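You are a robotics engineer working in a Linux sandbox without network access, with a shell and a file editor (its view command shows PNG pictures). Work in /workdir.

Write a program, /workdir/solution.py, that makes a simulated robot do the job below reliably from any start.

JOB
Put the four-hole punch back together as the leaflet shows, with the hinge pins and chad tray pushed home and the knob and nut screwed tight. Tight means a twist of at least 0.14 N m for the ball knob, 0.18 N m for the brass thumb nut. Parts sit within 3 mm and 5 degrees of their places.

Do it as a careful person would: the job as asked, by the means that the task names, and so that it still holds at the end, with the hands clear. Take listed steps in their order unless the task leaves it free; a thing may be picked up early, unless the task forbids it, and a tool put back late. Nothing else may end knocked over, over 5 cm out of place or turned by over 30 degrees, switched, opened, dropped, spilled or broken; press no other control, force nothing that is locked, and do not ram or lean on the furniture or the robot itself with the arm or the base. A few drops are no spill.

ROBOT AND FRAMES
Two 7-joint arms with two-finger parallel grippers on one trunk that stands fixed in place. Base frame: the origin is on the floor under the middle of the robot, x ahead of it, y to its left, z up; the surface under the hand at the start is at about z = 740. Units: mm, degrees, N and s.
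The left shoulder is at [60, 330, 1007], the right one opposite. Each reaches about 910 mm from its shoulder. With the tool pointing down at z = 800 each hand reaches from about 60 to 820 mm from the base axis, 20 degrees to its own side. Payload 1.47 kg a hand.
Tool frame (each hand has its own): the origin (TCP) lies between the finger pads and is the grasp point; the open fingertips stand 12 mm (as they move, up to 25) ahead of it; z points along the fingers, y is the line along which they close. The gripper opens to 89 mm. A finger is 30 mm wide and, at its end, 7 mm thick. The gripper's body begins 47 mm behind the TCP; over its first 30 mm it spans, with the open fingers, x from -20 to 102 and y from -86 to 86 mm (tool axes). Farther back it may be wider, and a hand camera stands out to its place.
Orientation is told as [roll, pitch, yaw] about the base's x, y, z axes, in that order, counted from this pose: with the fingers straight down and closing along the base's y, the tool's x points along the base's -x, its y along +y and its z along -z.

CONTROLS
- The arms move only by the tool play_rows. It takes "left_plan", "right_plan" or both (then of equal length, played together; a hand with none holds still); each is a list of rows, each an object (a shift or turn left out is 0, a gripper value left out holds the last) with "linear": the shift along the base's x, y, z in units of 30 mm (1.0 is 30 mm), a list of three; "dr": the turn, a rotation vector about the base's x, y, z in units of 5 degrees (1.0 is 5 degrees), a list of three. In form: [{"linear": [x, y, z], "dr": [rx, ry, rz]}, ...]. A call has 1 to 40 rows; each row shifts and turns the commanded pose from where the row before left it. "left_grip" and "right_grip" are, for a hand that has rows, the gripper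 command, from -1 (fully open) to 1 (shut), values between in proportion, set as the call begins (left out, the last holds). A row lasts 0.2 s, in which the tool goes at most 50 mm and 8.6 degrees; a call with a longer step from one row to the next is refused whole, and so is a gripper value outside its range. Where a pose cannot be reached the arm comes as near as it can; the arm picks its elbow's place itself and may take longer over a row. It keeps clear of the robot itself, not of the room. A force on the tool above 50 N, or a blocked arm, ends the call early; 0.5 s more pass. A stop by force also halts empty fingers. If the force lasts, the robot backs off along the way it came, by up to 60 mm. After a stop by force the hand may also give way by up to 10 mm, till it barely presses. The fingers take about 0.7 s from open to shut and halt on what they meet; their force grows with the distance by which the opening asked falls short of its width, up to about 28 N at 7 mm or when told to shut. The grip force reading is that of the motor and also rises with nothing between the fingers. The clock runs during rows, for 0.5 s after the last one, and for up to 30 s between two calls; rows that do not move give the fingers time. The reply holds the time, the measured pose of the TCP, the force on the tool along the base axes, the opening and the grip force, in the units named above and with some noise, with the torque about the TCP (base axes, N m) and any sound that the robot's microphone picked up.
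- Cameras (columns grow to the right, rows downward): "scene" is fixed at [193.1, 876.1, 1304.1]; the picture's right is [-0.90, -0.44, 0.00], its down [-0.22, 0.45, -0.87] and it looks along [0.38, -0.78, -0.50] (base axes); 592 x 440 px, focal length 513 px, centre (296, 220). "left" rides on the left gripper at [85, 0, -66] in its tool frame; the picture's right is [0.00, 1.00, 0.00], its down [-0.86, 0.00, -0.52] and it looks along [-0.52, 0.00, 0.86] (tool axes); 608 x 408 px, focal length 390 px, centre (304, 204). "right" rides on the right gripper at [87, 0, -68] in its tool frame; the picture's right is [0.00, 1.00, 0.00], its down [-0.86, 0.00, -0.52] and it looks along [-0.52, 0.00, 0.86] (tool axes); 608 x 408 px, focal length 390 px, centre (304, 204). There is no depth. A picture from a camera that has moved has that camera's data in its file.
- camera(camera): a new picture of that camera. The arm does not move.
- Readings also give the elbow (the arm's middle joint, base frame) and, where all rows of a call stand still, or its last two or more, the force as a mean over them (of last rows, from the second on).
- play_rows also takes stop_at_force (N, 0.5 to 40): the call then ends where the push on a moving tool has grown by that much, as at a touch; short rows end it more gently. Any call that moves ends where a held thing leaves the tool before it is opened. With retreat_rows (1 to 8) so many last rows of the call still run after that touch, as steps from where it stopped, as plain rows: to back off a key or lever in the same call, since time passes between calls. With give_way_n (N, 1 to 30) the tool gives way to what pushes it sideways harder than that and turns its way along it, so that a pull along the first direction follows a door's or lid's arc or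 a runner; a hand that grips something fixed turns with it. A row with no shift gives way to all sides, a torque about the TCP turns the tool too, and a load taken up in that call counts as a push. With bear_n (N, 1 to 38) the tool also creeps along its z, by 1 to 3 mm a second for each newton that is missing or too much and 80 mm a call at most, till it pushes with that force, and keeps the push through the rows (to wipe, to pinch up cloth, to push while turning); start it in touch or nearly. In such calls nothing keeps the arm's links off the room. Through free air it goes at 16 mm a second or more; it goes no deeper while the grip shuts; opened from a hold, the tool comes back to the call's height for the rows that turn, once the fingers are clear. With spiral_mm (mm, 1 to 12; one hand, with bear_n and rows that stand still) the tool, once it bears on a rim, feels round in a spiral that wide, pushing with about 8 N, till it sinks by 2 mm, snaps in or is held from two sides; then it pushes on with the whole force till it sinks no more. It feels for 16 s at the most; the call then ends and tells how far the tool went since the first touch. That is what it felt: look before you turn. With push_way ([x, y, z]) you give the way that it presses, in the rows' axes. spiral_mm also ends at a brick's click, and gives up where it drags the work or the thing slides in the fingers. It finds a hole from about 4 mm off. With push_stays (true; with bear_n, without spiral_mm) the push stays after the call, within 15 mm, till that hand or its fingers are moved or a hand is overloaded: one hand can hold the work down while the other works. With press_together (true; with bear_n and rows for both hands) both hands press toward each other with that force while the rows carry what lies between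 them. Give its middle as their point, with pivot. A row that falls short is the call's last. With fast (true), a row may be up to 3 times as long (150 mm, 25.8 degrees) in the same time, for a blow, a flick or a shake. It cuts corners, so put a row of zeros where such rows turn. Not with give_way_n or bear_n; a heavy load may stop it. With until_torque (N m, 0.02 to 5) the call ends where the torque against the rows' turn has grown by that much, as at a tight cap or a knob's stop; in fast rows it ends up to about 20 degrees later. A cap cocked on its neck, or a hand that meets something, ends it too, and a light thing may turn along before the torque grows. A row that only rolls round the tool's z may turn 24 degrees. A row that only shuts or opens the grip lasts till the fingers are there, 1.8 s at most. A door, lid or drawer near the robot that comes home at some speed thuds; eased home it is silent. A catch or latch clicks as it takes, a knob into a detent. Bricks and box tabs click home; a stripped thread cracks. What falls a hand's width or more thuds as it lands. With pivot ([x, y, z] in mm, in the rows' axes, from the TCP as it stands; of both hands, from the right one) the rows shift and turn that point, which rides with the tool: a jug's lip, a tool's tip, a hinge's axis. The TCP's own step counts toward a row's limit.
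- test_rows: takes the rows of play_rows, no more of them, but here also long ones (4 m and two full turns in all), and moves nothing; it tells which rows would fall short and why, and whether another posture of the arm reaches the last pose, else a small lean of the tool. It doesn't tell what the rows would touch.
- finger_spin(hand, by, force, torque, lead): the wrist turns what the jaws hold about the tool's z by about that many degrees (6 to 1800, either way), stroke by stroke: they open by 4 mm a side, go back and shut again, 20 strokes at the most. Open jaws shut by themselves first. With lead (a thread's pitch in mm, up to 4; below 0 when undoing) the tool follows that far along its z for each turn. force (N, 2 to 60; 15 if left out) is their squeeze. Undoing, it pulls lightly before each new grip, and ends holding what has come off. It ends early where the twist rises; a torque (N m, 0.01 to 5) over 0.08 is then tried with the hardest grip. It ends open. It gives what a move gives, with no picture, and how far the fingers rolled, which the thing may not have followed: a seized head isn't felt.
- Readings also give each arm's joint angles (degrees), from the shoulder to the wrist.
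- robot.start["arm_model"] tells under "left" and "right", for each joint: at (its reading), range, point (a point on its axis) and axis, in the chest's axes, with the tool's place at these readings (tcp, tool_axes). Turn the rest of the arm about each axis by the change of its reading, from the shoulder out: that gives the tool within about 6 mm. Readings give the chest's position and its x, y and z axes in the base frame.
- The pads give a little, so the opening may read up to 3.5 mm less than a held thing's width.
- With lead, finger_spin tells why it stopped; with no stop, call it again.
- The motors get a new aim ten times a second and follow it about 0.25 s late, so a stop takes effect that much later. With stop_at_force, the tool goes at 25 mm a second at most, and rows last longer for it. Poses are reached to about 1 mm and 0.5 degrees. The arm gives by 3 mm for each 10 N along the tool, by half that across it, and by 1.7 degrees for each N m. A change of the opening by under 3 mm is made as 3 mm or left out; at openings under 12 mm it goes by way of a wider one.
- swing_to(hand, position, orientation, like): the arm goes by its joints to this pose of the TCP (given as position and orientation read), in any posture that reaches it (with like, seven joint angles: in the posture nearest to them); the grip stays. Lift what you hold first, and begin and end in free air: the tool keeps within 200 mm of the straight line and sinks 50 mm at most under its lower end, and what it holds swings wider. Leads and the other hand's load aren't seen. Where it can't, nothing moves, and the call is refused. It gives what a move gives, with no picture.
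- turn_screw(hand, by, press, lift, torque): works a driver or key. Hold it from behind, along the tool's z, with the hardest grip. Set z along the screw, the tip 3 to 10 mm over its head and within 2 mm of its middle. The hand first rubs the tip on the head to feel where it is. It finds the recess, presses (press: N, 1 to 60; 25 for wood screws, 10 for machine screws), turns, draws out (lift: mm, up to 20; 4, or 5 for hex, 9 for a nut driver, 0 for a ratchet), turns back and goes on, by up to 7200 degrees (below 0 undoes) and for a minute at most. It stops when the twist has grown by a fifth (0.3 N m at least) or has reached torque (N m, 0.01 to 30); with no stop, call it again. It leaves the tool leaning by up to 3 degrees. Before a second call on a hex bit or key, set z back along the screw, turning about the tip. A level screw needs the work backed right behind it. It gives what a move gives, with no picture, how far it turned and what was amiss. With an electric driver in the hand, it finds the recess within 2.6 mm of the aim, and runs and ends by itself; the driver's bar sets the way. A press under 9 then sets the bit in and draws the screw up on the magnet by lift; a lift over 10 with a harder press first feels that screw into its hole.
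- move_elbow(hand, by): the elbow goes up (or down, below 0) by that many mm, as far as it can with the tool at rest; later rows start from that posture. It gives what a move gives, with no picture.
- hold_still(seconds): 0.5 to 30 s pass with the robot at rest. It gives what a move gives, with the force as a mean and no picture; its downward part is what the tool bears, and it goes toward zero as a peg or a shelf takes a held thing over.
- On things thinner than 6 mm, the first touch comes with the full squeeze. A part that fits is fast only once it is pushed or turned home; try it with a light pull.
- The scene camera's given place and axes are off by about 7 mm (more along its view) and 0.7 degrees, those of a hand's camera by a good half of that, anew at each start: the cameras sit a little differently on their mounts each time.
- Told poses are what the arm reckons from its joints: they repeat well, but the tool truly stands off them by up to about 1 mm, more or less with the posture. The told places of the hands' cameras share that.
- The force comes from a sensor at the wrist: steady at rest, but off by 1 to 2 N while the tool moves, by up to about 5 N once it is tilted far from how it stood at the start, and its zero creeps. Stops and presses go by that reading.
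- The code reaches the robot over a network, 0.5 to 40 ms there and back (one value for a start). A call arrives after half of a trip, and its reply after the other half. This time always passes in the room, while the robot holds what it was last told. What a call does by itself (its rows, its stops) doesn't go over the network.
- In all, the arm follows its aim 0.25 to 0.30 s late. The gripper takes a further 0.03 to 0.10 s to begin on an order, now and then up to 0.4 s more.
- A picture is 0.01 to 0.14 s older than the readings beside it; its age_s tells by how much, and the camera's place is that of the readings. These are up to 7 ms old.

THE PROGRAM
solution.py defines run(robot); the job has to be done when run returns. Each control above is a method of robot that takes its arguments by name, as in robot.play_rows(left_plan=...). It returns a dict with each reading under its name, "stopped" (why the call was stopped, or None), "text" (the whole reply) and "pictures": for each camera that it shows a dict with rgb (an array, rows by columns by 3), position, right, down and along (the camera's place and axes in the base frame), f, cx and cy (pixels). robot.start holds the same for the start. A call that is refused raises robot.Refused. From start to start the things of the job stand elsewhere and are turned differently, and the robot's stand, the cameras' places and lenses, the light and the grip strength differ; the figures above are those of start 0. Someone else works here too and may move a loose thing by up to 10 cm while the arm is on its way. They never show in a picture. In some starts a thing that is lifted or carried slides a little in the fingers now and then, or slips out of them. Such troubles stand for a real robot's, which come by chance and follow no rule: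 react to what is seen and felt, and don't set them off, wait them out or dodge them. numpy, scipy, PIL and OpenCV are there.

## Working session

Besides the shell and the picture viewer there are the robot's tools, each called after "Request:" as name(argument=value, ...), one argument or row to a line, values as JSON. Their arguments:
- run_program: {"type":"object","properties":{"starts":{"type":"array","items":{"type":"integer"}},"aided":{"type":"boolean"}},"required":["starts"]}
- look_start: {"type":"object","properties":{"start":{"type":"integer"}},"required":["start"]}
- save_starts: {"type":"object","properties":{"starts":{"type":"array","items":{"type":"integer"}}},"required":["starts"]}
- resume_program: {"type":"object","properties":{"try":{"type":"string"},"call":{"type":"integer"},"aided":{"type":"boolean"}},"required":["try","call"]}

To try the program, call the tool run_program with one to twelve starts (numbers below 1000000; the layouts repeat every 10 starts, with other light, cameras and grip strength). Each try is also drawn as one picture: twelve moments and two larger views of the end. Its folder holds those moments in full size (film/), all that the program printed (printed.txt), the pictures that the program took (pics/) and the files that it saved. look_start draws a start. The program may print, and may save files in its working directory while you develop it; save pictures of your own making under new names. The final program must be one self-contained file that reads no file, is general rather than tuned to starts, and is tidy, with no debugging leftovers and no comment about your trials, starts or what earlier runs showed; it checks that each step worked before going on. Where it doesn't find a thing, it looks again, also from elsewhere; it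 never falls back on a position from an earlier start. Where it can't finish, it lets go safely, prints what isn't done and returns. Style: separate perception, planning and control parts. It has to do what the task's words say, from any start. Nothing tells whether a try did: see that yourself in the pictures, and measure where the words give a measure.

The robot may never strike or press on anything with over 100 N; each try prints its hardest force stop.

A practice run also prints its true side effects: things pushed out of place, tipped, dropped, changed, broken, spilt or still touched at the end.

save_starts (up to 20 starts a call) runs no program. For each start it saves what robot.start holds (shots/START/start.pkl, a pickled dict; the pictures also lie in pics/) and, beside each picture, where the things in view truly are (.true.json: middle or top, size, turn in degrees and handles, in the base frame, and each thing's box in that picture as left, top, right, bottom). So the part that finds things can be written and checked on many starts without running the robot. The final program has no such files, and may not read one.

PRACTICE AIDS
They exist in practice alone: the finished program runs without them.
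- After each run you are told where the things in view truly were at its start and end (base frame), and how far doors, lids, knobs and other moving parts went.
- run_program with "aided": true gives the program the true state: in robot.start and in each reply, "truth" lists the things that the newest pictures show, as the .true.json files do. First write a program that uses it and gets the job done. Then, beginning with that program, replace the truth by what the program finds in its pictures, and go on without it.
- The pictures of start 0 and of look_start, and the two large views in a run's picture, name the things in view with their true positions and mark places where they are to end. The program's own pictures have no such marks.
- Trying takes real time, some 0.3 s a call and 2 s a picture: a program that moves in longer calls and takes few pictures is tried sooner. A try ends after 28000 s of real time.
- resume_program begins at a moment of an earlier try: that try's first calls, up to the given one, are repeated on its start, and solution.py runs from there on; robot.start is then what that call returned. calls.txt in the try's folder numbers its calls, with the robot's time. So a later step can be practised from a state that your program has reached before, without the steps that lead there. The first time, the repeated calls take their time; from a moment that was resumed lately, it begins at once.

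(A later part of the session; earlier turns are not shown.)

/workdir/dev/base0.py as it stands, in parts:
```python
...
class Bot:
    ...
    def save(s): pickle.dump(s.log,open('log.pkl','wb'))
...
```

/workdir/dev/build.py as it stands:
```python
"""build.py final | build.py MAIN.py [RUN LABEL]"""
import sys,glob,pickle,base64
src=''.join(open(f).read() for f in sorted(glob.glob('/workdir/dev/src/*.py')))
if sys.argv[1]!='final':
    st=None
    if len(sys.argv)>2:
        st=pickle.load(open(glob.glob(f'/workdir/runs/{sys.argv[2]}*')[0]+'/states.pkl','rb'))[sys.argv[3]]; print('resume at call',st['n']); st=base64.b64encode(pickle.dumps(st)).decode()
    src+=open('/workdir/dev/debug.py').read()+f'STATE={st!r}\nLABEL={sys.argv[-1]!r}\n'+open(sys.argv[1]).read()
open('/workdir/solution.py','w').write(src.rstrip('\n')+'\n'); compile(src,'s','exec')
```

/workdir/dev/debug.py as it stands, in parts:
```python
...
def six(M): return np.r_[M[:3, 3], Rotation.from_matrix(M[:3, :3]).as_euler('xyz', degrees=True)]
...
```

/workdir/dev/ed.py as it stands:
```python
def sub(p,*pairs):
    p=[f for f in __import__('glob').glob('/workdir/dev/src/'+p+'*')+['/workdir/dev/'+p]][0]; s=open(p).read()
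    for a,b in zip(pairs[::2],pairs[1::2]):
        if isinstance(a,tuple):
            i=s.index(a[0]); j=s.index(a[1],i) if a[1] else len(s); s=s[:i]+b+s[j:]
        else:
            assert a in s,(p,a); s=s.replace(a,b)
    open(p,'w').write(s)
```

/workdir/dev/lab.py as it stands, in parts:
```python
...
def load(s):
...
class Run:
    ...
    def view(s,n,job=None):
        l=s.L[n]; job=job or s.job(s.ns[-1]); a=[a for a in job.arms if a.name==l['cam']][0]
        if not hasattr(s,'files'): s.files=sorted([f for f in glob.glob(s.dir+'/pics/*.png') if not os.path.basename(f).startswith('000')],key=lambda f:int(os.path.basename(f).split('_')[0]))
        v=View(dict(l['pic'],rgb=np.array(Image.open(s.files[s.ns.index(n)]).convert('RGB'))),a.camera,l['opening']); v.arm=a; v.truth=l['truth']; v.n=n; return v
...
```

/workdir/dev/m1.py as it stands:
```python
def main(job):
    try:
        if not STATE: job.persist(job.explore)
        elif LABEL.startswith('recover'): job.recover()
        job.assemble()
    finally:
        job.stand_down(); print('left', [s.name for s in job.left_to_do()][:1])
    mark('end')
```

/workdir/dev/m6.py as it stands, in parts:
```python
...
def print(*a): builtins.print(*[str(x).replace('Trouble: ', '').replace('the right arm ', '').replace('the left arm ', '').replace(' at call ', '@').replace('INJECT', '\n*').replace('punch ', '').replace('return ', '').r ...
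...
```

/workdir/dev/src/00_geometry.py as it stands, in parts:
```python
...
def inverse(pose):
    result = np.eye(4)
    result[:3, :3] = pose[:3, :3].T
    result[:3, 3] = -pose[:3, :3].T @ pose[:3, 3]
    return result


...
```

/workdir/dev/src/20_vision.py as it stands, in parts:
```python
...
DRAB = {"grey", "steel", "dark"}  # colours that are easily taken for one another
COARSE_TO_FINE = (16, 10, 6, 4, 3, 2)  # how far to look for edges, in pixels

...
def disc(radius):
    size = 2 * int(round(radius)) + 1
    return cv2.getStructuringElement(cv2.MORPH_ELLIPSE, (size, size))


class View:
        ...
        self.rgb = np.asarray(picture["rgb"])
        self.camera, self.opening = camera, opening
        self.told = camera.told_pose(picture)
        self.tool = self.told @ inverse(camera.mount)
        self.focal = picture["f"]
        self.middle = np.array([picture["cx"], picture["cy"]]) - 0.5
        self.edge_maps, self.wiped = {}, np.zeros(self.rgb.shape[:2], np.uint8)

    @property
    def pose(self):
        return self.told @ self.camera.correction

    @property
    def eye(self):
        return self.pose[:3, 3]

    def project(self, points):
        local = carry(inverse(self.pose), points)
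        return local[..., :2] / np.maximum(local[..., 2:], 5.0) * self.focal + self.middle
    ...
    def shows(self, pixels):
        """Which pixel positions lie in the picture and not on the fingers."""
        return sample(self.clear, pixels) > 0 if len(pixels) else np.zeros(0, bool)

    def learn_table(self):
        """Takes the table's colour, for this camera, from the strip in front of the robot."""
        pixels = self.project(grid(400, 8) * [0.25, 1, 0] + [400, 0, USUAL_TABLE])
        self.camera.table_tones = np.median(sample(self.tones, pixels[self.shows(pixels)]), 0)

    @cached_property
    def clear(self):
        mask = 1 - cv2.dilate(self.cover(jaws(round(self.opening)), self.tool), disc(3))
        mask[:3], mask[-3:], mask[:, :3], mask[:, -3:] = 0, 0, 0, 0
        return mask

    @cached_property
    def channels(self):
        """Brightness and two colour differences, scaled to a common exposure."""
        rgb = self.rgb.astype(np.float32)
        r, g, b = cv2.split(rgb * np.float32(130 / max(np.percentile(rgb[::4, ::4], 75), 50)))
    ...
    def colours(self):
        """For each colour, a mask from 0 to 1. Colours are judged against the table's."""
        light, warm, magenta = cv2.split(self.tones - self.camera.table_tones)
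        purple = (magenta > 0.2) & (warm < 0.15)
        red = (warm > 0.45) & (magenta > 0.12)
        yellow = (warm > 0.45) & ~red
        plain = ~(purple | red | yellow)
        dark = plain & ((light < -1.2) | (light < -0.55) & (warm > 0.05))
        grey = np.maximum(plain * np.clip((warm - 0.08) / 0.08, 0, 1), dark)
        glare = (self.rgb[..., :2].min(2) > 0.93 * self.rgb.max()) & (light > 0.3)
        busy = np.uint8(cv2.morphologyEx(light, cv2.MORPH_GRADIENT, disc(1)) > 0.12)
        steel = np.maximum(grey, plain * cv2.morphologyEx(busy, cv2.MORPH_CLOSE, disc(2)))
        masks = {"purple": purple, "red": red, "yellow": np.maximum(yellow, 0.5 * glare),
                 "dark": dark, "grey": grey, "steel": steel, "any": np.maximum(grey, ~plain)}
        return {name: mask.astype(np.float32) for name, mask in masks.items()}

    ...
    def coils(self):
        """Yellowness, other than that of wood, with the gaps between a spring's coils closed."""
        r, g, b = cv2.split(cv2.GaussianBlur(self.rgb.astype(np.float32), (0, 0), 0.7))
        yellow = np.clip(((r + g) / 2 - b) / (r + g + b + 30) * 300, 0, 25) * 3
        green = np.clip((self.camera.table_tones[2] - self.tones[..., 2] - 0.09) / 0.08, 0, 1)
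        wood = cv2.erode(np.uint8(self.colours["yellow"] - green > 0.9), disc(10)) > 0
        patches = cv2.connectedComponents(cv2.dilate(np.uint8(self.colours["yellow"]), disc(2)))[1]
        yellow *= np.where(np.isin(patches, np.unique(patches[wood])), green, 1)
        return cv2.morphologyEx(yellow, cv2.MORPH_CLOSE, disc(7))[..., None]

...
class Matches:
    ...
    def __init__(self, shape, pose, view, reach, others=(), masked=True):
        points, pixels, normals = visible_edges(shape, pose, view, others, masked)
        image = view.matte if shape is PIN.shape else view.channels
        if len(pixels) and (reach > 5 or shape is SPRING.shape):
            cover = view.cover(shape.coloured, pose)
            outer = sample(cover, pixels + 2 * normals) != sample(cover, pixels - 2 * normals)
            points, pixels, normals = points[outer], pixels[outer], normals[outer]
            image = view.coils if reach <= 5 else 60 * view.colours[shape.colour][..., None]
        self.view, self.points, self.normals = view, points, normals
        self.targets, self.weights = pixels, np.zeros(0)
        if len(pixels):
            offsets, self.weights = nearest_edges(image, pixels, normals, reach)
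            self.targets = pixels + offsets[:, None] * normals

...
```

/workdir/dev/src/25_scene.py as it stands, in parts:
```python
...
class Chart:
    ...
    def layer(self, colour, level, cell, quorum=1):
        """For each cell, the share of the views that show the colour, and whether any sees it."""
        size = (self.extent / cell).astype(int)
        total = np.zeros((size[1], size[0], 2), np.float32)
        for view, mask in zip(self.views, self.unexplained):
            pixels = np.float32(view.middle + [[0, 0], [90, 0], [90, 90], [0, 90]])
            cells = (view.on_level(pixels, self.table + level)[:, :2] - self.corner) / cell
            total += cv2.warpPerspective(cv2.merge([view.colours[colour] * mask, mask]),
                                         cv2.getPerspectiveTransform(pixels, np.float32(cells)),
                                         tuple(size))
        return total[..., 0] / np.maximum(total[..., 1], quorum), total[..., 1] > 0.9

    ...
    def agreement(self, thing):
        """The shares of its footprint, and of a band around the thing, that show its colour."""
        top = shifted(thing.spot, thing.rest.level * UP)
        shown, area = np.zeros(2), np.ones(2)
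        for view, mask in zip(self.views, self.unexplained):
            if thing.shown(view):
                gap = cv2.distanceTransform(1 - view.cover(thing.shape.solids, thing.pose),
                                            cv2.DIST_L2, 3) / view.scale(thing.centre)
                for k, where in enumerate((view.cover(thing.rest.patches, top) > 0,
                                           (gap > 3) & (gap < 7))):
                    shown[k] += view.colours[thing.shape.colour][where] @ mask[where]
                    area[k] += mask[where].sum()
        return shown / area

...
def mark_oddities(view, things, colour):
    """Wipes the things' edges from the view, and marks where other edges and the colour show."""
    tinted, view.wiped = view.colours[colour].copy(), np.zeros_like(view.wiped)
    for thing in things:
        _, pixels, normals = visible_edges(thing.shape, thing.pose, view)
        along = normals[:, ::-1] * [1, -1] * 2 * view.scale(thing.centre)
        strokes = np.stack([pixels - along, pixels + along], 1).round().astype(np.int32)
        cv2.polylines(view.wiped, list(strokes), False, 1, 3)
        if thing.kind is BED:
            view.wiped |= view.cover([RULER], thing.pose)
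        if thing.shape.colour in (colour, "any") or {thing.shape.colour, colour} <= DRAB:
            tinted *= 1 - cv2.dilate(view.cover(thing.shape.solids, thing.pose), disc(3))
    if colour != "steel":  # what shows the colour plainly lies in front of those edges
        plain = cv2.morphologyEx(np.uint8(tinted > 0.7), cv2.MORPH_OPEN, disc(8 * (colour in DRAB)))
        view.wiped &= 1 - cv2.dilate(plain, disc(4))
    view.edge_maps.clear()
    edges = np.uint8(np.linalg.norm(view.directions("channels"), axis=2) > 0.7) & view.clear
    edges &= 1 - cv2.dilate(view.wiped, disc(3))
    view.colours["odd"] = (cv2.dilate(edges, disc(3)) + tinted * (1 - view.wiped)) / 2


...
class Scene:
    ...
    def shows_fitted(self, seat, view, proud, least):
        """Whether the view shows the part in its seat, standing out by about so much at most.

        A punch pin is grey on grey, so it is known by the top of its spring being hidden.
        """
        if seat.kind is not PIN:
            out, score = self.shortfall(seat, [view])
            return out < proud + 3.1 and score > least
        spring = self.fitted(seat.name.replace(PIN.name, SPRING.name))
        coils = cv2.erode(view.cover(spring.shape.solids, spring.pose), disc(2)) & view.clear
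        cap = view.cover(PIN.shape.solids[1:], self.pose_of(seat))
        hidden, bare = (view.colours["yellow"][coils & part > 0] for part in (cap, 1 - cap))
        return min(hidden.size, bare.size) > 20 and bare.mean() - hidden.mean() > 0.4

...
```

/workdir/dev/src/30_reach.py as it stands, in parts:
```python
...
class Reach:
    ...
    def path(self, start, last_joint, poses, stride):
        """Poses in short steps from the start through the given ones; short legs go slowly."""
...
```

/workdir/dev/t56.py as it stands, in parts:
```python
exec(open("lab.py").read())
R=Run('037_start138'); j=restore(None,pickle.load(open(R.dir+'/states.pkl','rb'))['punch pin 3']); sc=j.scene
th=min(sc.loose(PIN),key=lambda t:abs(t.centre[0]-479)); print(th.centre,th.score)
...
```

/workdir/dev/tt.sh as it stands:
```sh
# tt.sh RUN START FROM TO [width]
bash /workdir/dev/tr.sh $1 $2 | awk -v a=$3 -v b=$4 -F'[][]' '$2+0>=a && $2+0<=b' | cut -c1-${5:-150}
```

```bash
cd /workdir/dev; cat > /tmp/e.py <<'E'
from ed import sub
sub('20',
'''    @cached_property
    def channels(self):''','''    @property
    @lru_cache(maxsize=8)
    def channels(self):''',
'''    @cached_property
    def tones(self):''','''    @property
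    def tones(self):''',
'''    @cached_property
    def colours(self):
        """For each colour, a mask from 0 to 1. Colours are judged against the table's."""''',
'''    def colour(self, name):
        """A mask, from 0 to 1, of where that colour shows."""
        return self.colours[name] * np.float32(1 / FULL)

    @cached_property
    def colours(self):
        """For each colour, a mask from 0 to FULL. Colours are judged against the table's."""''',
"{name: mask.astype(np.float32) for name, mask in masks.items()}","{name: np.uint8(FULL * mask + 0.5) for name, mask in masks.items()}",
'np.uint8(self.colours["yellow"] - green > 0.9)','np.uint8(self.colour("yellow") - green > 0.9)',
'cv2.dilate(np.uint8(self.colours["yellow"]), disc(2))','cv2.dilate(self.colours["yellow"] // FULL, disc(2))',
'''    @cached_property
    def blurred_coils''','''    @property
    def blurred_coils''',
'''    @cached_property
    def matte''','''    @property
    @lru_cache(maxsize=4)
    def matte''',
"60 * view.colours[shape.colour][..., None]","60 * view.colour(shape.colour)[..., None]",
"COARSE_TO_FINE = ","FULL = 200  # the top value of the colour masks, which are kept as bytes\nCOARSE_TO_FINE = ")
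sub('25',"view.colours[colour] * mask","view.colour(colour) * mask",
"view.colours[thing.shape.colour][where] @ mask[where]","view.colours[thing.shape.colour][where] @ mask[where] / FULL",
"view.colours[colour].copy()","view.colour(colour)",
'view.colours["odd"] = (cv2.dilate(edges, disc(3)) + tinted * (1 - view.wiped)) / 2',
'odd = (cv2.dilate(edges, disc(3)) + tinted * (1 - view.wiped)) / 2\n    view.colours["odd"] = np.uint8(FULL * odd + 0.5)',
'view.colours["yellow"][coils','view.colour("yellow")[coils')
E
PYTHONPATH=. python /tmp/e.py; grep -n "colours\[" src/*; python t57.py 037_start137
```

```text
src/20_vision.py:114:        return self.colours[name] * np.float32(1 / FULL)
src/20_vision.py:140:        patches = cv2.connectedComponents(cv2.dilate(self.colours["yellow"] // FULL, disc(2)))[1]
src/25_scene.py:130:                    shown[k] += view.colours[thing.shape.colour][where] @ mask[where] / FULL
src/25_scene.py:181:    view.colours["odd"] = np.uint8(FULL * odd + 0.5)
imports 82 peak 82 shared 45
src 93 peak 93 shared 47
views 138 peak 138 shared 49
cal 185 peak 185 shared 53
0.8247244358062744
update 337 peak 357 shared 57
31.654629945755005
{'rgb': 13, 'edge_mapschannels': 26, 'edge_mapsmatte': 19, 'edge_mapsblurred_coils': 13, 'wiped': 4, 'clear': 4, 'colourspurple': 4, 'coloursred': 4, 'coloursyellow': 4, 'coloursdark': 4, 'coloursgrey': 4, 'colourssteel': 4, 'coloursany': 4, 'coils': 7} 116.39822387695312
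stand:69 tray:62 plate:72 rack:80 knob:73 head:57,56,58,56 stop:75 nut:78 pin:49,50 spring:70,74,74,71 pin:60,53,61,66
freed 337 peak 357 shared 57
punch head 1 338 peak 357 shared 58
6.9194958209991455
return spring 1 374 peak 455 shared 58
13.476603269577026
punch pin 1 374 peak 455 shared 58
10.204431533813477
```

```bash
cd /workdir/runs/038_start143; ls film; python -c "
from PIL import Image
im=Image.open('film.png'); print(im.size); im.resize((im.width*2//3,im.height*2//3),Image.LANCZOS).save('/workdir/pics/m.png')"; ls pics/*.png | wc -l; ls pics/*.png | sed 's/pics.//;s/_\(.\).*/\1/' | sort -n | tr '\n' ' '
```

```text
00_0s.png
01_44s.png
02_130s.png
03_194s.png
04_318s.png
05_502s.png
06_777s.png
07_1011s.png
08_1252s.png
09_1467s.png
10_1808s.png
11_2208s.png
(1280, 1000)
213
000l 000r 000s 006l 012r 015r 019r 022r 026r 029r 033r 036r 040r 046l 049l 052l 056l 060l 063l 067l 070l 078r 084r 096r 099r 105r 110r 116r 127r 130r 136r 140r 145r 154r 157r 167r 171r 176r 189l 192l 195l 200l 208l 220r 224r 233r 236r 241r 249l 253l 263l 266l 272l 276l 280l 289l 292l 297l 301l 305l 314l 317l 322l 326l 331l 339l 342l 347l 352l 356l 366l 369l 374l 378l 383l 391l 394l 399l 404l 408l 416l 419l 425l 429l 433l 441l 444l 450l 454l 458l 466l 469l 482l 492l 502l 508r 512r 521r 524r 530r 536l 540l 549l 552l 564l 574l 585l 593l 596l 599l 604l 609l 619l 623l 636l 652l 662l 672l 675l 678l 682l 687l 697l 700l 714l 730l 743l 751l 754l 757l 764r 768r 780r 788r 792r 795r 802l 806l 814l 817l 828l 836l 840l 848l 857l 861l 869l 872l 877l 918l 922l 927l 936l 939l 944l 950l 954l 962l 966l 971l 1059l 1063l 1073r 1076r 1079r 1083r 1092r 1100r 1127r 1131r 1134r 1141l 1144l 1147l 1156r 1160r 1163r 1168l 1171l 1174l 1183r 1187r 1190r 1195l 1198l 1201l 1212r 1217r 1220r 1225l 1228l 1231l 1240r 1244r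 1247r 1252l 1255l 1258l 1267r 1271r 1274r 1280l 1284l 1287l 1296r 1300r 1303r 1308l 1311l 1314l 1323r 1328r 1331r 
```

View /workdir/pics/m.png

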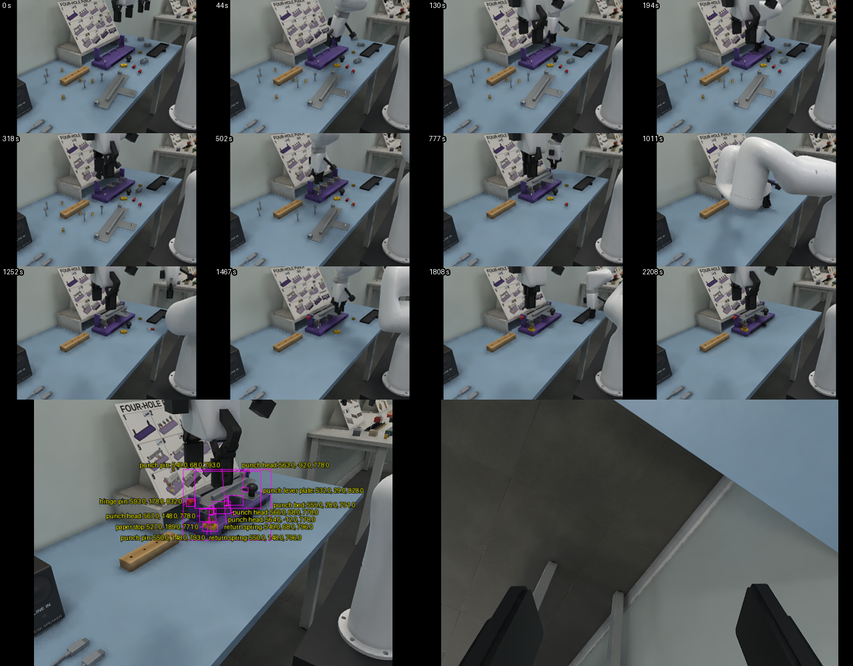

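```bash
cd /workdir/dev; cat mont.py | head -30; cat w.py
```

```text
import sys,glob,numpy as np
from PIL import Image, ImageDraw
def mont(files,out,cols=3,rot=False,scale=1.0,crop=None,gamma=1.0):
    ims=[]
    for f in files:
        im=Image.open(f).convert('RGB')
        if crop: im=im.crop(crop)
        if gamma!=1: im=Image.fromarray((255*(np.array(im)/255.)**gamma).astype(np.uint8))
        if rot: im=im.rotate(180)
        if scale!=1: im=im.resize((int(im.width*scale),int(im.height*scale)),Image.LANCZOS)
        ImageDraw.Draw(im).text((3,3),f.split('/')[-1],fill=(255,255,0)); ims.append(im)
    w=max(i.width for i in ims);h=max(i.height for i in ims)
    cols=min(cols,len(ims))
    M=Image.new('RGB',(w*cols,h*((len(ims)+cols-1)//cols)))
    for k,i in enumerate(ims): M.paste(i,(k%cols*w,k//cols*h))
    M.save(out)
if __name__=='__main__':
    import argparse
    a=argparse.ArgumentParser(); a.add_argument('files',nargs='+'); a.add_argument('-c',type=int,default=3); a.add_argument('-r',action='store_true'); a.add_argument('-s',type=float,default=1); a.add_argument('-g',type=float,default=1); a.add_argument('--crop'); a.add_argument('-o',default='/workdir/pics/m.png')
    a=a.parse_args(); mont(a.files,a.o,a.c,a.r,a.s,eval(a.crop) if a.crop else None,a.g)
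exec(open('/workdir/dev/lab.py').read())
# w.py RUN:from-to:x,y,z:half[:count] ... crops round a point from the views that show it
ims=[]
for a in sys.argv[1:]:
    r,rg,p,h,*c=a.split(':'); R=Run(r); lo,hi=map(int,rg.split('-')); p=np.array(eval(p),float); k=0
    for n in R.ns:
        if lo<=n<=hi:
            v,j=R.at(n)
            if v.shows(v.project(p[None]))[0]:
                ims.append(crop(v,p,float(h),250)); k+=1
                if k>=int((c or [3])[0]): break
tile(ims,4 if len(ims)%3 else 3)
```

```bash
cd /workdir/runs/038_start143/pics; python ../../../dev/mont.py 469_left.png 482_left.png 492_left.png 502_left.png 524_right.png 530_right.png 552_left.png 828_left.png 1323_right.png -c 3 -r -s 0.7 -g 0.75
```

```text
(no output)
```

View /workdir/pics/m.png

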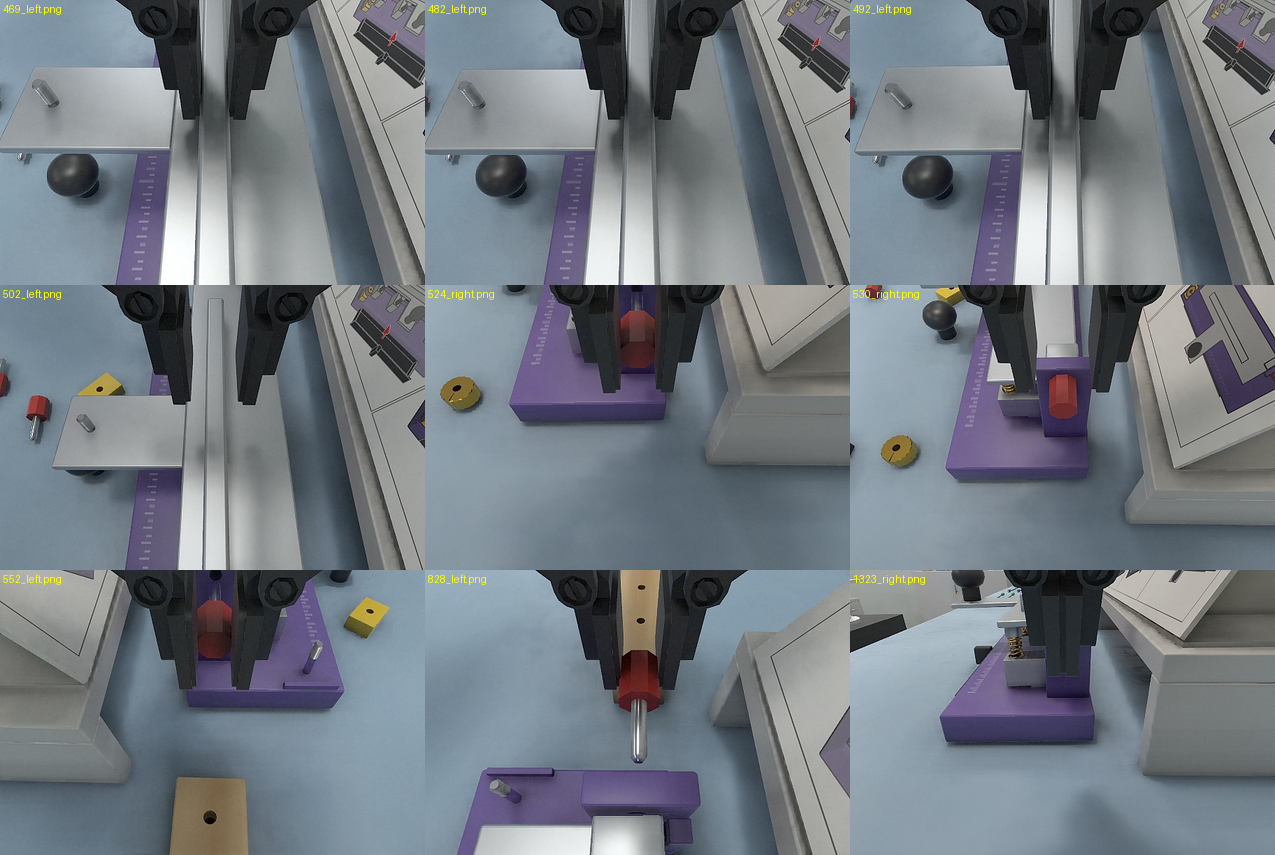

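```bash
cd /workdir/runs/038_start143/pics; python ../../../dev/mont.py 508_right.png 536_left.png 836_left.png 1131_right.png 1134_right.png 1331_right.png -c 3 -r -s 0.7 -g 0.75
```

```text
(no output)
```

View /workdir/pics/m.png

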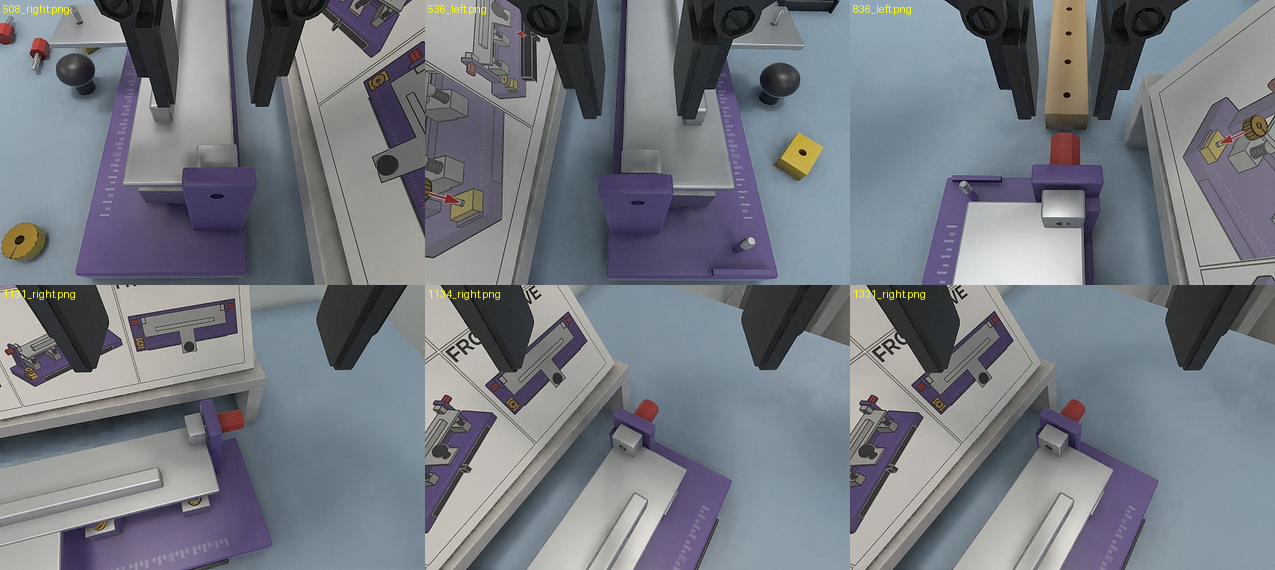

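```bash
cd /workdir/dev; python build.py m1.py
```

```text
(no output)
```

Request:
run_program(
  starts=[143,141,147],
)

```text
start 143: the program ran to its end; ended at 1267 s after 720 calls; force stops 0; side effects: none; picture: runs/039_start143/film.png
truly, at the start (base frame, mm): punch bed middle [555.0, 28.0, 791.0], turned -91.0 degrees; punch head middle [454.0, -278.0, 751.0], turned 134.0 degrees; return spring middle [521.0, 514.0, 749.0], turned -148.0 degrees; punch pin middle [681.0, 476.0, 762.0], turned -63.0 degrees; punch head middle [658.0, -275.0, 751.0], turned -32.0 degrees; return spring middle [494.0, 345.0, 749.0], turned -86.0 degrees; punch pin middle [464.0, 308.0, 762.0], turned 49.0 degrees; punch head middle [367.0, -1.0, 751.0], turned 162.0 degrees; return spring middle [704.0, 351.0, 749.0], turned 89.0 degrees; punch pin middle [729.0, 432.0, 762.0], turned 12.0 degrees; punch head middle [554.0, -382.0, 751.0], turned -58.0 degrees; return spring middle [552.0, 372.0, 749.0], turned -26.0 degrees; punch pin middle [497.0, 402.0, 762.0], turned 119.0 degrees; punch lever plate middle [343.0, 324.0, 750.0], turned -81.0 degrees; hinge pin middle [392.0, 79.0, 746.0], turned 7.0 degrees; hinge pin middle [339.0, 132.0, 746.0], turned 8.0 degrees
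truly, at the end (base frame, mm): punch bed middle [555.0, 28.0, 791.0], turned -91.0 degrees; punch head middle [566.0, 68.0, 778.0], turned -91.0 degrees; punch head middle [564.0, -12.0, 778.0], turned -90.0 degrees; return spring middle [550.0, 147.0, 796.0], turned -102.0 degrees; punch pin middle [550.0, 148.0, 793.0], turned 34.0 degrees; punch head middle [567.0, 148.0, 778.0], turned -90.0 degrees; punch head middle [563.0, -92.0, 778.0], turned -92.0 degrees; return spring middle [549.0, 68.0, 796.0], turned -56.0 degrees; punch pin middle [549.0, 68.0, 793.0], turned 73.0 degrees; punch lever plate middle [532.0, 29.0, 828.0], turned -91.0 degrees; hinge pin middle [593.0, 177.0, 832.0], turned -179.0 degrees; paper stop middle [526.0, 189.0, 771.0], turned 89.0 degrees; chad tray middle [518.0, 30.0, 754.0], turned -91.0 degrees; ball knob middle [481.0, 30.0, 841.0], turned -113.0 degrees; brass thumb nut middle [526.0, 189.0, 786.0], turned -92.0 degrees; grey printer plug middle [443.0, 664.0, 744.0], turned 178.0 degrees
left []

start 141: the program ran to its end; ended at 1187 s after 719 calls; force stops 0; side effects: none; picture: runs/039_start141/film.png
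truly, at the start (base frame, mm): punch bed middle [542.0, -76.0, 786.0], turned -91.0 degrees; punch head middle [431.0, -129.0, 747.0], turned -34.0 degrees; return spring middle [680.0, 228.0, 745.0], turned -112.0 degrees; punch pin middle [462.0, 428.0, 758.0], turned -75.0 degrees; punch head middle [353.0, -167.0, 747.0], turned 165.0 degrees; return spring middle [514.0, 313.0, 745.0], turned -92.0 degrees; punch pin middle [445.0, 1.0, 758.0], turned -131.0 degrees; punch head middle [473.0, -478.0, 747.0], turned 144.0 degrees; return spring middle [743.0, 349.0, 745.0], turned -5.0 degrees; punch pin middle [372.0, 43.0, 758.0], turned 168.0 degrees; punch head middle [564.0, -353.0, 747.0], turned -83.0 degrees; return spring middle [685.0, 294.0, 745.0], turned -140.0 degrees; punch pin middle [527.0, 167.0, 758.0], turned -122.0 degrees; punch lever plate middle [362.0, 228.0, 745.0], turned -89.0 degrees; hinge pin middle [333.0, -29.0, 742.0], turned -19.0 degrees; hinge pin middle [296.0, -99.0, 742.0], turned 12.0 degrees
truly, at the end (base frame, mm): punch bed middle [542.0, -76.0, 786.0], turned -91.0 degrees; punch head middle [553.0, -36.0, 773.0], turned -91.0 degrees; punch pin middle [538.0, 44.0, 788.0], turned -121.0 degrees; punch head middle [555.0, 44.0, 773.0], turned -91.0 degrees; return spring middle [538.0, 44.0, 792.0], turned -109.0 degrees; punch pin middle [533.0, -196.0, 788.0], turned -162.0 degrees; punch head middle [550.0, -196.0, 773.0], turned -90.0 degrees; return spring middle [533.0, -196.0, 792.0], turned -21.0 degrees; punch head middle [551.0, -116.0, 773.0], turned -90.0 degrees; punch lever plate middle [519.0, -75.0, 824.0], turned -91.0 degrees; hinge pin middle [581.0, 73.0, 827.0], turned 8.0 degrees; hinge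 pin middle [575.0, -226.0, 827.0], turned 10.0 degrees; paper stop middle [514.0, 86.0, 767.0], turned -91.0 degrees; chad tray middle [505.0, -74.0, 750.0], turned -91.0 degrees; ball knob middle [469.0, -74.0, 836.0], turned -15.0 degrees; brass thumb nut middle [514.0, 86.0, 781.0], turned 62.0 degrees
left []

start 147: the program ran to its end; ended at 1304 s after 739 calls; force stops 0; side effects: none; picture: runs/039_start147/film.png
truly, at the start (base frame, mm): punch bed middle [551.0, -154.0, 800.0], turned -91.0 degrees; punch head middle [260.0, -312.0, 761.0], turned -176.0 degrees; return spring middle [619.0, 276.0, 759.0], turned -102.0 degrees; punch pin middle [520.0, 202.0, 772.0], turned 61.0 degrees; punch head middle [535.0, -599.0, 761.0], turned -29.0 degrees; return spring middle [720.0, 73.0, 759.0], turned -48.0 degrees; punch pin middle [431.0, -115.0, 772.0], turned -128.0 degrees; punch head middle [572.0, -412.0, 761.0], turned -92.0 degrees; return spring middle [639.0, 77.0, 759.0], turned 162.0 degrees; punch pin middle [463.0, -48.0, 772.0], turned -109.0 degrees; punch head middle [455.0, -482.0, 761.0], turned 69.0 degrees; return spring middle [700.0, 214.0, 759.0], turned 79.0 degrees; punch pin middle [537.0, 342.0, 772.0], turned 58.0 degrees; punch lever plate middle [350.0, 102.0, 759.0], turned -91.0 degrees; hinge pin middle [355.0, -196.0, 755.0], turned -15.0 degrees; hinge pin middle [277.0, -145.0, 755.0], turned 6.0 degrees
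truly, at the end (base frame, mm): punch bed middle [551.0, -154.0, 800.0], turned -91.0 degrees; punch head middle [564.0, -35.0, 787.0], turned -90.0 degrees; return spring middle [548.0, -35.0, 805.0], turned -132.0 degrees; punch pin middle [548.0, -35.0, 802.0], turned 44.0 degrees; punch head middle [559.0, -275.0, 787.0], turned -89.0 degrees; return spring middle [543.0, -276.0, 805.0], turned 8.0 degrees; punch pin middle [542.0, -275.0, 802.0], turned -159.0 degrees; punch head middle [562.0, -115.0, 787.0], turned -89.0 degrees; punch head middle [561.0, -195.0, 787.0], turned -90.0 degrees; return spring middle [544.0, -195.0, 805.0], turned 61.0 degrees; punch lever plate middle [529.0, -154.0, 837.0], turned -91.0 degrees; hinge pin middle [584.0, -304.0, 841.0], turned -177.0 degrees; hinge pin middle [590.0, -6.0, 841.0], turned -179.0 degrees; paper stop middle [523.0, 7.0, 781.0], turned -91.0 degrees; chad tray middle [515.0, -153.0, 764.0], turned -91.0 degrees; ball knob middle [478.0, -153.0, 850.0], turned -146.0 degrees
left []
```

```bash
cd /workdir/dev; cat ts.sh; grep -n -E "=====|refit|calibrate|held" ../runs/039_start143/trace.txt | sed 's/^[0-9]*://' | sed -n '1p;/lever plate/,/ball knob/p' | cut -c1-150; a=$(grep "===== lever" ../runs/039_start143/trace.txt | sed 's/\[\([0-9]*\)\].*/\1/'); sh ts.sh 039 143 $((a+18)) $((a+45)) 170
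```

```text
sh /workdir/dev/tt.sh $1 $2 $3 $4 400 | sed 's/ j \[.*el [0-9.]*//; s/{row \([0-9]*\) ([a-z]* hand): touch.}/T\1/' | cut -c1-${5:-130}
[60] calibrate [546.5  28.  736.3   0.    0.    0. ] [549.11  27.97 738.07   0.     0.    -1.01] 0.66
[366] ===== lever plate
[382] held [ 0.01 -0.18 -0.56] [-0.13  0.01  0.12] 0.61
[385] held [ 0.08 -0.11  0.1 ] [-0.12  0.08  0.12] 0.61
[385] refit [-0.31  1.58 -1.27  0.    0.    0.05] 0.65
[394] ===== right hinge pin
[412] held [-0.01  0.07 -0.06] [-0.01 -0.02 -0.01] 0.51
[415] held [ 0.   -0.01 -0.01] [-0.   -0.05  0.01] 0.5
[415] refit [ 0.11 -2.31  0.09  0.    0.   -0.1 ] 0.71
[421] ===== left hinge pin
[439] held [-0.05 -0.12 -0.61] [-0.   -0.02 -0.  ] 0.46
[442] held [-0.03 -0.06  0.01] [ 0.   -0.01  0.02] 0.42
[442] refit [0.34 0.32 0.19 0.   0.   0.17] 0.55
[448] ===== ball knob
[384] 616.5 l 10 [559.4,27.8,881.2] [-0.1,0.0,89.0] F [-0.3,0.4,-3.4] w 12.0 28.2 
[385] held [ 0.08 -0.11 0.1 ] [-0.12 0.08 0.12] 0.61
[385] refit [-0.31 1.58 -1.27 0. 0. 0.05] 0.65
[385] insert [556.29 29.7 847.91] [-0.25 -0.19 89.28]
[386] 617.9 l 2 [556.6,29.5,875.1] [-0.1,-0.2,89.3] F [0.2,0.5,-3.6] w 12.0 27.7 
[387] 621.3 l 29 {6} [556.5,28.7,860.8] [-0.5,-0.6,89.2] F [0.0,-1.5,-1.4] w 12.0 28.0 T15
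[388] 622.3 l 2 [556.6,28.9,863.3] [0.0,-0.3,89.2] F [0.0,0.3,-3.7] w 12.0 27.7 
[389] 625.6 l 20 {6} [556.3,28.5,848.8] [-0.1,0.3,89.2] F [-0.1,0.4,-1.8] w 12.0 27.8 T14
[390] 626.6 l 1 {g: 0.55} [556.4,28.3,848.8] [-0.3,-0.4,89.2] F [0.1,0.3,0.4] w 19.6 0.0 
[391] 629.0 l 15 {8} [563.4,28.4,848.8] [0.4,-0.6,89.0] F [-2.3,0.3,0.6] w 19.9 1.2 T9
[392] 629.9 l 2 [559.4,28.8,849.1] [-0.2,-0.1,89.5] F [0.0,0.3,0.4] w 19.6 0.0 
[393] 631.5 l 5 [558.6,28.6,889.2] [-0.2,-0.1,89.5] F [-0.1,0.3,0.5] w 19.6 0.0 
[394] shortfall lever plate [-0.5 0.58]
[394] ===== right hinge pin
[395] 633.7 r 1 {g: 0.29} [329.8,-480.8,1049.7] [0.2,0.0,-60.1] F [-0.3,0.3,-0.2] w 31.6 0.1 
[397] 637.3 l 14 [330.3,479.8,1050.0] [-0.1,-0.3,60.0] F [-0.1,0.2,0.4] w 19.6 0.1 
[399] 643.8 r 29 [589.4,-83.7,890.6] [0.0,-0.1,89.1] F [-0.2,-0.1,-0.2] w 31.6 0.1 
[400] pick hinge pin [392.69 78.63 745.97] right 5.2 [ 0. 0. -82.8] [ 0. 0. 89.03] [-24. 0. 19.45]
[401] 644.6 r 1 {g: 0.29} [589.2,-83.8,890.2] [0.0,0.0,89.1] F [-0.3,0.0,-0.2] w 31.6 0.0 
[403] 652.8 r 35 [400.1,28.4,821.0] [0.2,0.1,-82.9] F [-0.5,0.2,-0.4] w 31.6 0.0 
[404] confirms hinge pin [ 0.62 0.14 0. 0. 0. -0.19] 0.69 True
[406] 655.2 r 8 [389.6,103.7,795.2] [0.2,0.0,-82.9] F [-0.5,0.0,-0.1] w 31.6 0.0 
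[407] 657.0 r 6 {5} [390.0,103.1,766.0] [0.1,0.0,-82.9] F [-0.5,0.5,-0.1] w 31.6 0.2 
[408] 657.9 r 1 {g: 1.0} [390.0,103.1,766.0] [0.1,0.0,-82.9] F [-0.4,0.6,-0.1] w 15.7 27.8 
[409] 659.1 r 3 [389.3,103.5,790.6] [0.2,0.1,-82.9] F [-0.8,0.4,-0.6] w 15.7 27.0 
[411] 667.2 r 36 [587.1,-189.5,851.6] [0.1,0.0,89.1] F [-0.4,0.1,-0.3] w 15.7 27.8 
```

```bash
cd /workdir/dev; cat > t58.py <<'E'
exec(open('/workdir/dev/lab.py').read())
# bed drift over a run, relative to the calibration
for d in sorted(glob.glob('../runs/0[23]*')):
    if not os.path.exists(d+'/states.pkl') or int(d[8:11])<24: continue
    S=pickle.load(open(d+'/states.pkl','rb'))
    if 'punch head 1' not in S or 'ball knob' not in S: continue
    b0=S['punch head 1']['things'][0][1]; o=[]
    for k in ('lever plate','right hinge pin','left hinge pin','ball knob','end'):
        if k in S: o.append('%4.1f %4.1f %4.1f'%tuple(six(inverse(b0)@S[k]['things'][0][1])[:3]))
    print(d[8:].replace('start',''),' | '.join(o))
E
python t58.py
```

```text
025_62  0.3  0.3 -0.2 |  0.7  0.3 -0.1 |  0.4  0.5 -0.9 |  0.3 -0.2 -1.4 |  0.6 -0.3 -0.4
026_73 -0.0  0.3 -0.0 |  0.4  0.1  0.2 |  0.3  0.9 -0.9 |  0.3 -0.4 -1.5 | -0.0 -0.5 -0.5
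026_77  0.2 -0.2 -0.3 | -0.2 -0.2 -0.1 |  0.6  1.5 -1.0 | -1.2  0.6 -1.0 |  0.7 -0.7  0.4
026_78  0.1  0.1 -0.3 |  0.2  0.2 -0.5 |  0.6  0.1 -0.6 |  0.7 -0.1  0.0 |  0.4 -0.4 -0.4
027_70 -0.6  0.5  0.5 |  1.0  0.1  0.6 |  0.3  0.5 -0.5 |  0.4  0.2  0.2 |  0.1  0.1 -0.7
027_71  0.1 -0.0 -0.7 |  0.4 -0.1 -0.2 |  0.4 -0.3 -1.0 |  0.5 -0.3 -0.4 |  0.5  0.4 -0.6
027_74  0.3 -0.4  0.1 |  0.6  0.6  0.1 | -0.3  0.9 -0.2 |  0.1 -0.3 -0.1 | -0.1 -0.5 -0.8
027_75  0.1 -0.2 -0.0 |  0.3 -0.5 -0.7 |  0.1  1.5 -1.0 |  0.4  0.3 -2.0 | -0.3  0.6  0.9
027_76  0.2  0.0  0.2 |  0.1  0.7 -0.8 | -0.4 -0.6 -0.3 |  0.6 -0.5 -0.5
027_79 -0.3  0.4 -0.2 |  0.8  0.3 -1.0 |  0.7 -0.6 -1.4 |  0.1  0.3 -1.1 |  0.3  0.8 -0.8
031_90 -0.4 -0.5  0.2 | -0.6  1.7 -1.1 |  0.9  0.7 -1.1 | -0.0 -1.1 -0.4 |  0.8 -0.1 -0.4
031_91  0.3  0.7 -0.3 | -0.8 -2.0 -1.0 | -0.6 -2.5 -0.9 | -0.7 -0.8 -0.9 |  0.5 -0.1 -1.2
031_93 -0.2 -0.0 -0.0 | -0.1  1.6 -1.5 | -0.1  0.1 -1.1 |  0.3 -0.2 -1.5 |  0.0 -0.0 -0.3
031_94 -0.2 -0.1  0.3 |  0.0  2.2 -1.7 |  0.6  0.2 -1.6 |  0.4 -0.2 -0.9 |  0.0 -0.2 -0.8
032_102  0.0  0.1  0.0 |  0.2 -1.5 -1.1 |  0.2 -0.5 -1.2 |  0.7 -0.3 -0.3
032_105 -0.0 -0.1  0.6 | -0.1 -0.4 -0.7 |  0.0  0.5 -1.1 | -0.1 -0.9 -1.5 |  0.4 -0.3 -0.4
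032_108 -0.2 -0.0  0.1 | -0.0  1.7 -1.2 | -0.1  0.7 -1.0 |  0.2 -0.3 -0.9 |  0.3 -0.2 -0.2
032_109 -0.2 -0.9  0.7 | -0.2 -1.4 -0.8 |  0.4  0.1 -0.9 |  0.1 -1.3 -0.6 |  0.1 -0.1 -0.6
033_110 -0.3  0.3  0.2 | -0.3  2.0 -1.3 |  0.4 -0.0 -1.2 |  0.3 -0.4 -0.7 |  0.3 -0.2 -0.4
033_114 -0.9  0.5  0.5 | -0.2  1.5 -1.6 |  0.5  1.4 -1.5 |  0.7 -0.0 -1.3 |  0.3 -0.1 -0.3
033_115 -0.1  0.2 -0.3 | -0.0  1.4 -1.1 |  0.5  0.2 -0.7 |  0.3 -0.4 -1.0 |  0.2 -0.3 -0.1
033_116 -0.3 -0.7  0.1 | -0.6  1.1 -1.5 | -0.8 -0.3 -1.4 |  0.0 -1.6 -1.1 | -0.1  0.3 -0.2
033_118  0.6  2.6 -1.6 | -0.7  1.2 -1.5 |  0.2  1.0 -1.4 |  0.2  0.3 -1.0 |  0.4 -0.0 -0.5
033_119 -0.2  1.7 -0.2 | -0.5 -1.0 -1.7 |  0.4  0.5 -1.1 |  0.3 -0.3 -1.5 |  0.7  1.4 -1.4
034_112  0.2 -0.3 -0.1 | -0.1  2.0 -1.2 | -0.1  0.5 -1.0 | -0.1 -0.8 -0.6 |  0.4 -0.4 -0.6
034_114 -0.3 -0.1  0.0 | -0.1  1.9 -1.7 |  0.5  1.5 -0.9 |  0.5  0.0 -1.0 |  0.4 -0.1 -0.6
034_117 -0.1  0.2  0.3 | -0.3 -1.8 -1.4 | -0.1 -1.8 -1.1 | -0.3 -0.6 -1.3 |  1.0  1.8 -2.5
034_121 -0.6 -0.3  0.1 | -0.7 -1.3 -0.9 | -0.2 -0.4 -0.3 | -0.2  0.1 -0.0 | -0.0 -0.3 -0.0
034_122  0.4 -0.6  0.0 |  0.1  1.6 -1.2 |  0.1 -0.1 -0.6 |  0.6 -0.9 -1.2 | -0.2 -0.1 -0.2
034_123  0.3  0.1 -0.1 |  0.1  0.8 -1.8 | -0.4  0.4 -1.1 |  0.9 -0.2 -1.4 |  0.3  0.1 -0.2
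035_125 -0.3 -0.9 -0.8 | -0.3  0.8 -2.0 |  0.9  1.5 -1.3 |  0.2  0.6 -1.7 |  0.4 -0.1 -0.3
035_126 -0.0  0.0  0.3 | -0.2  1.9 -1.8 |  0.1  0.7 -1.5 |  0.1 -0.6 -1.5 |  0.3 -0.1 -0.3
035_127 -0.0  0.0  0.2 | -0.2 -1.9 -2.0 |  0.2 -0.5 -1.9 | -0.1 -0.6 -1.9 |  0.6 -0.2 -0.7
035_128 -0.1  0.5  0.1 | -0.3  2.9 -1.8 | -0.1 -0.3 -0.6 | -0.4  0.1 -0.3 |  0.6 -0.5 -0.9
039_141 -0.2  0.2 -0.1 | -0.5 -1.8 -1.5 |  1.1 -0.4 -1.1 |  0.2  0.3 -0.8 |  0.0 -0.2 -0.3
039_143 -0.0  0.5  0.1 | -0.3  2.1 -1.2 | -0.2 -0.2 -1.1 |  0.1  0.1 -0.9 |  0.4  0.0 -0.6
039_147 -0.0 -0.3 -0.6 | -1.4 -0.9 -1.1 |  0.8 -1.6 -0.6 | -0.4  0.5 -0.1 | -0.1 -0.1 -0.4
```

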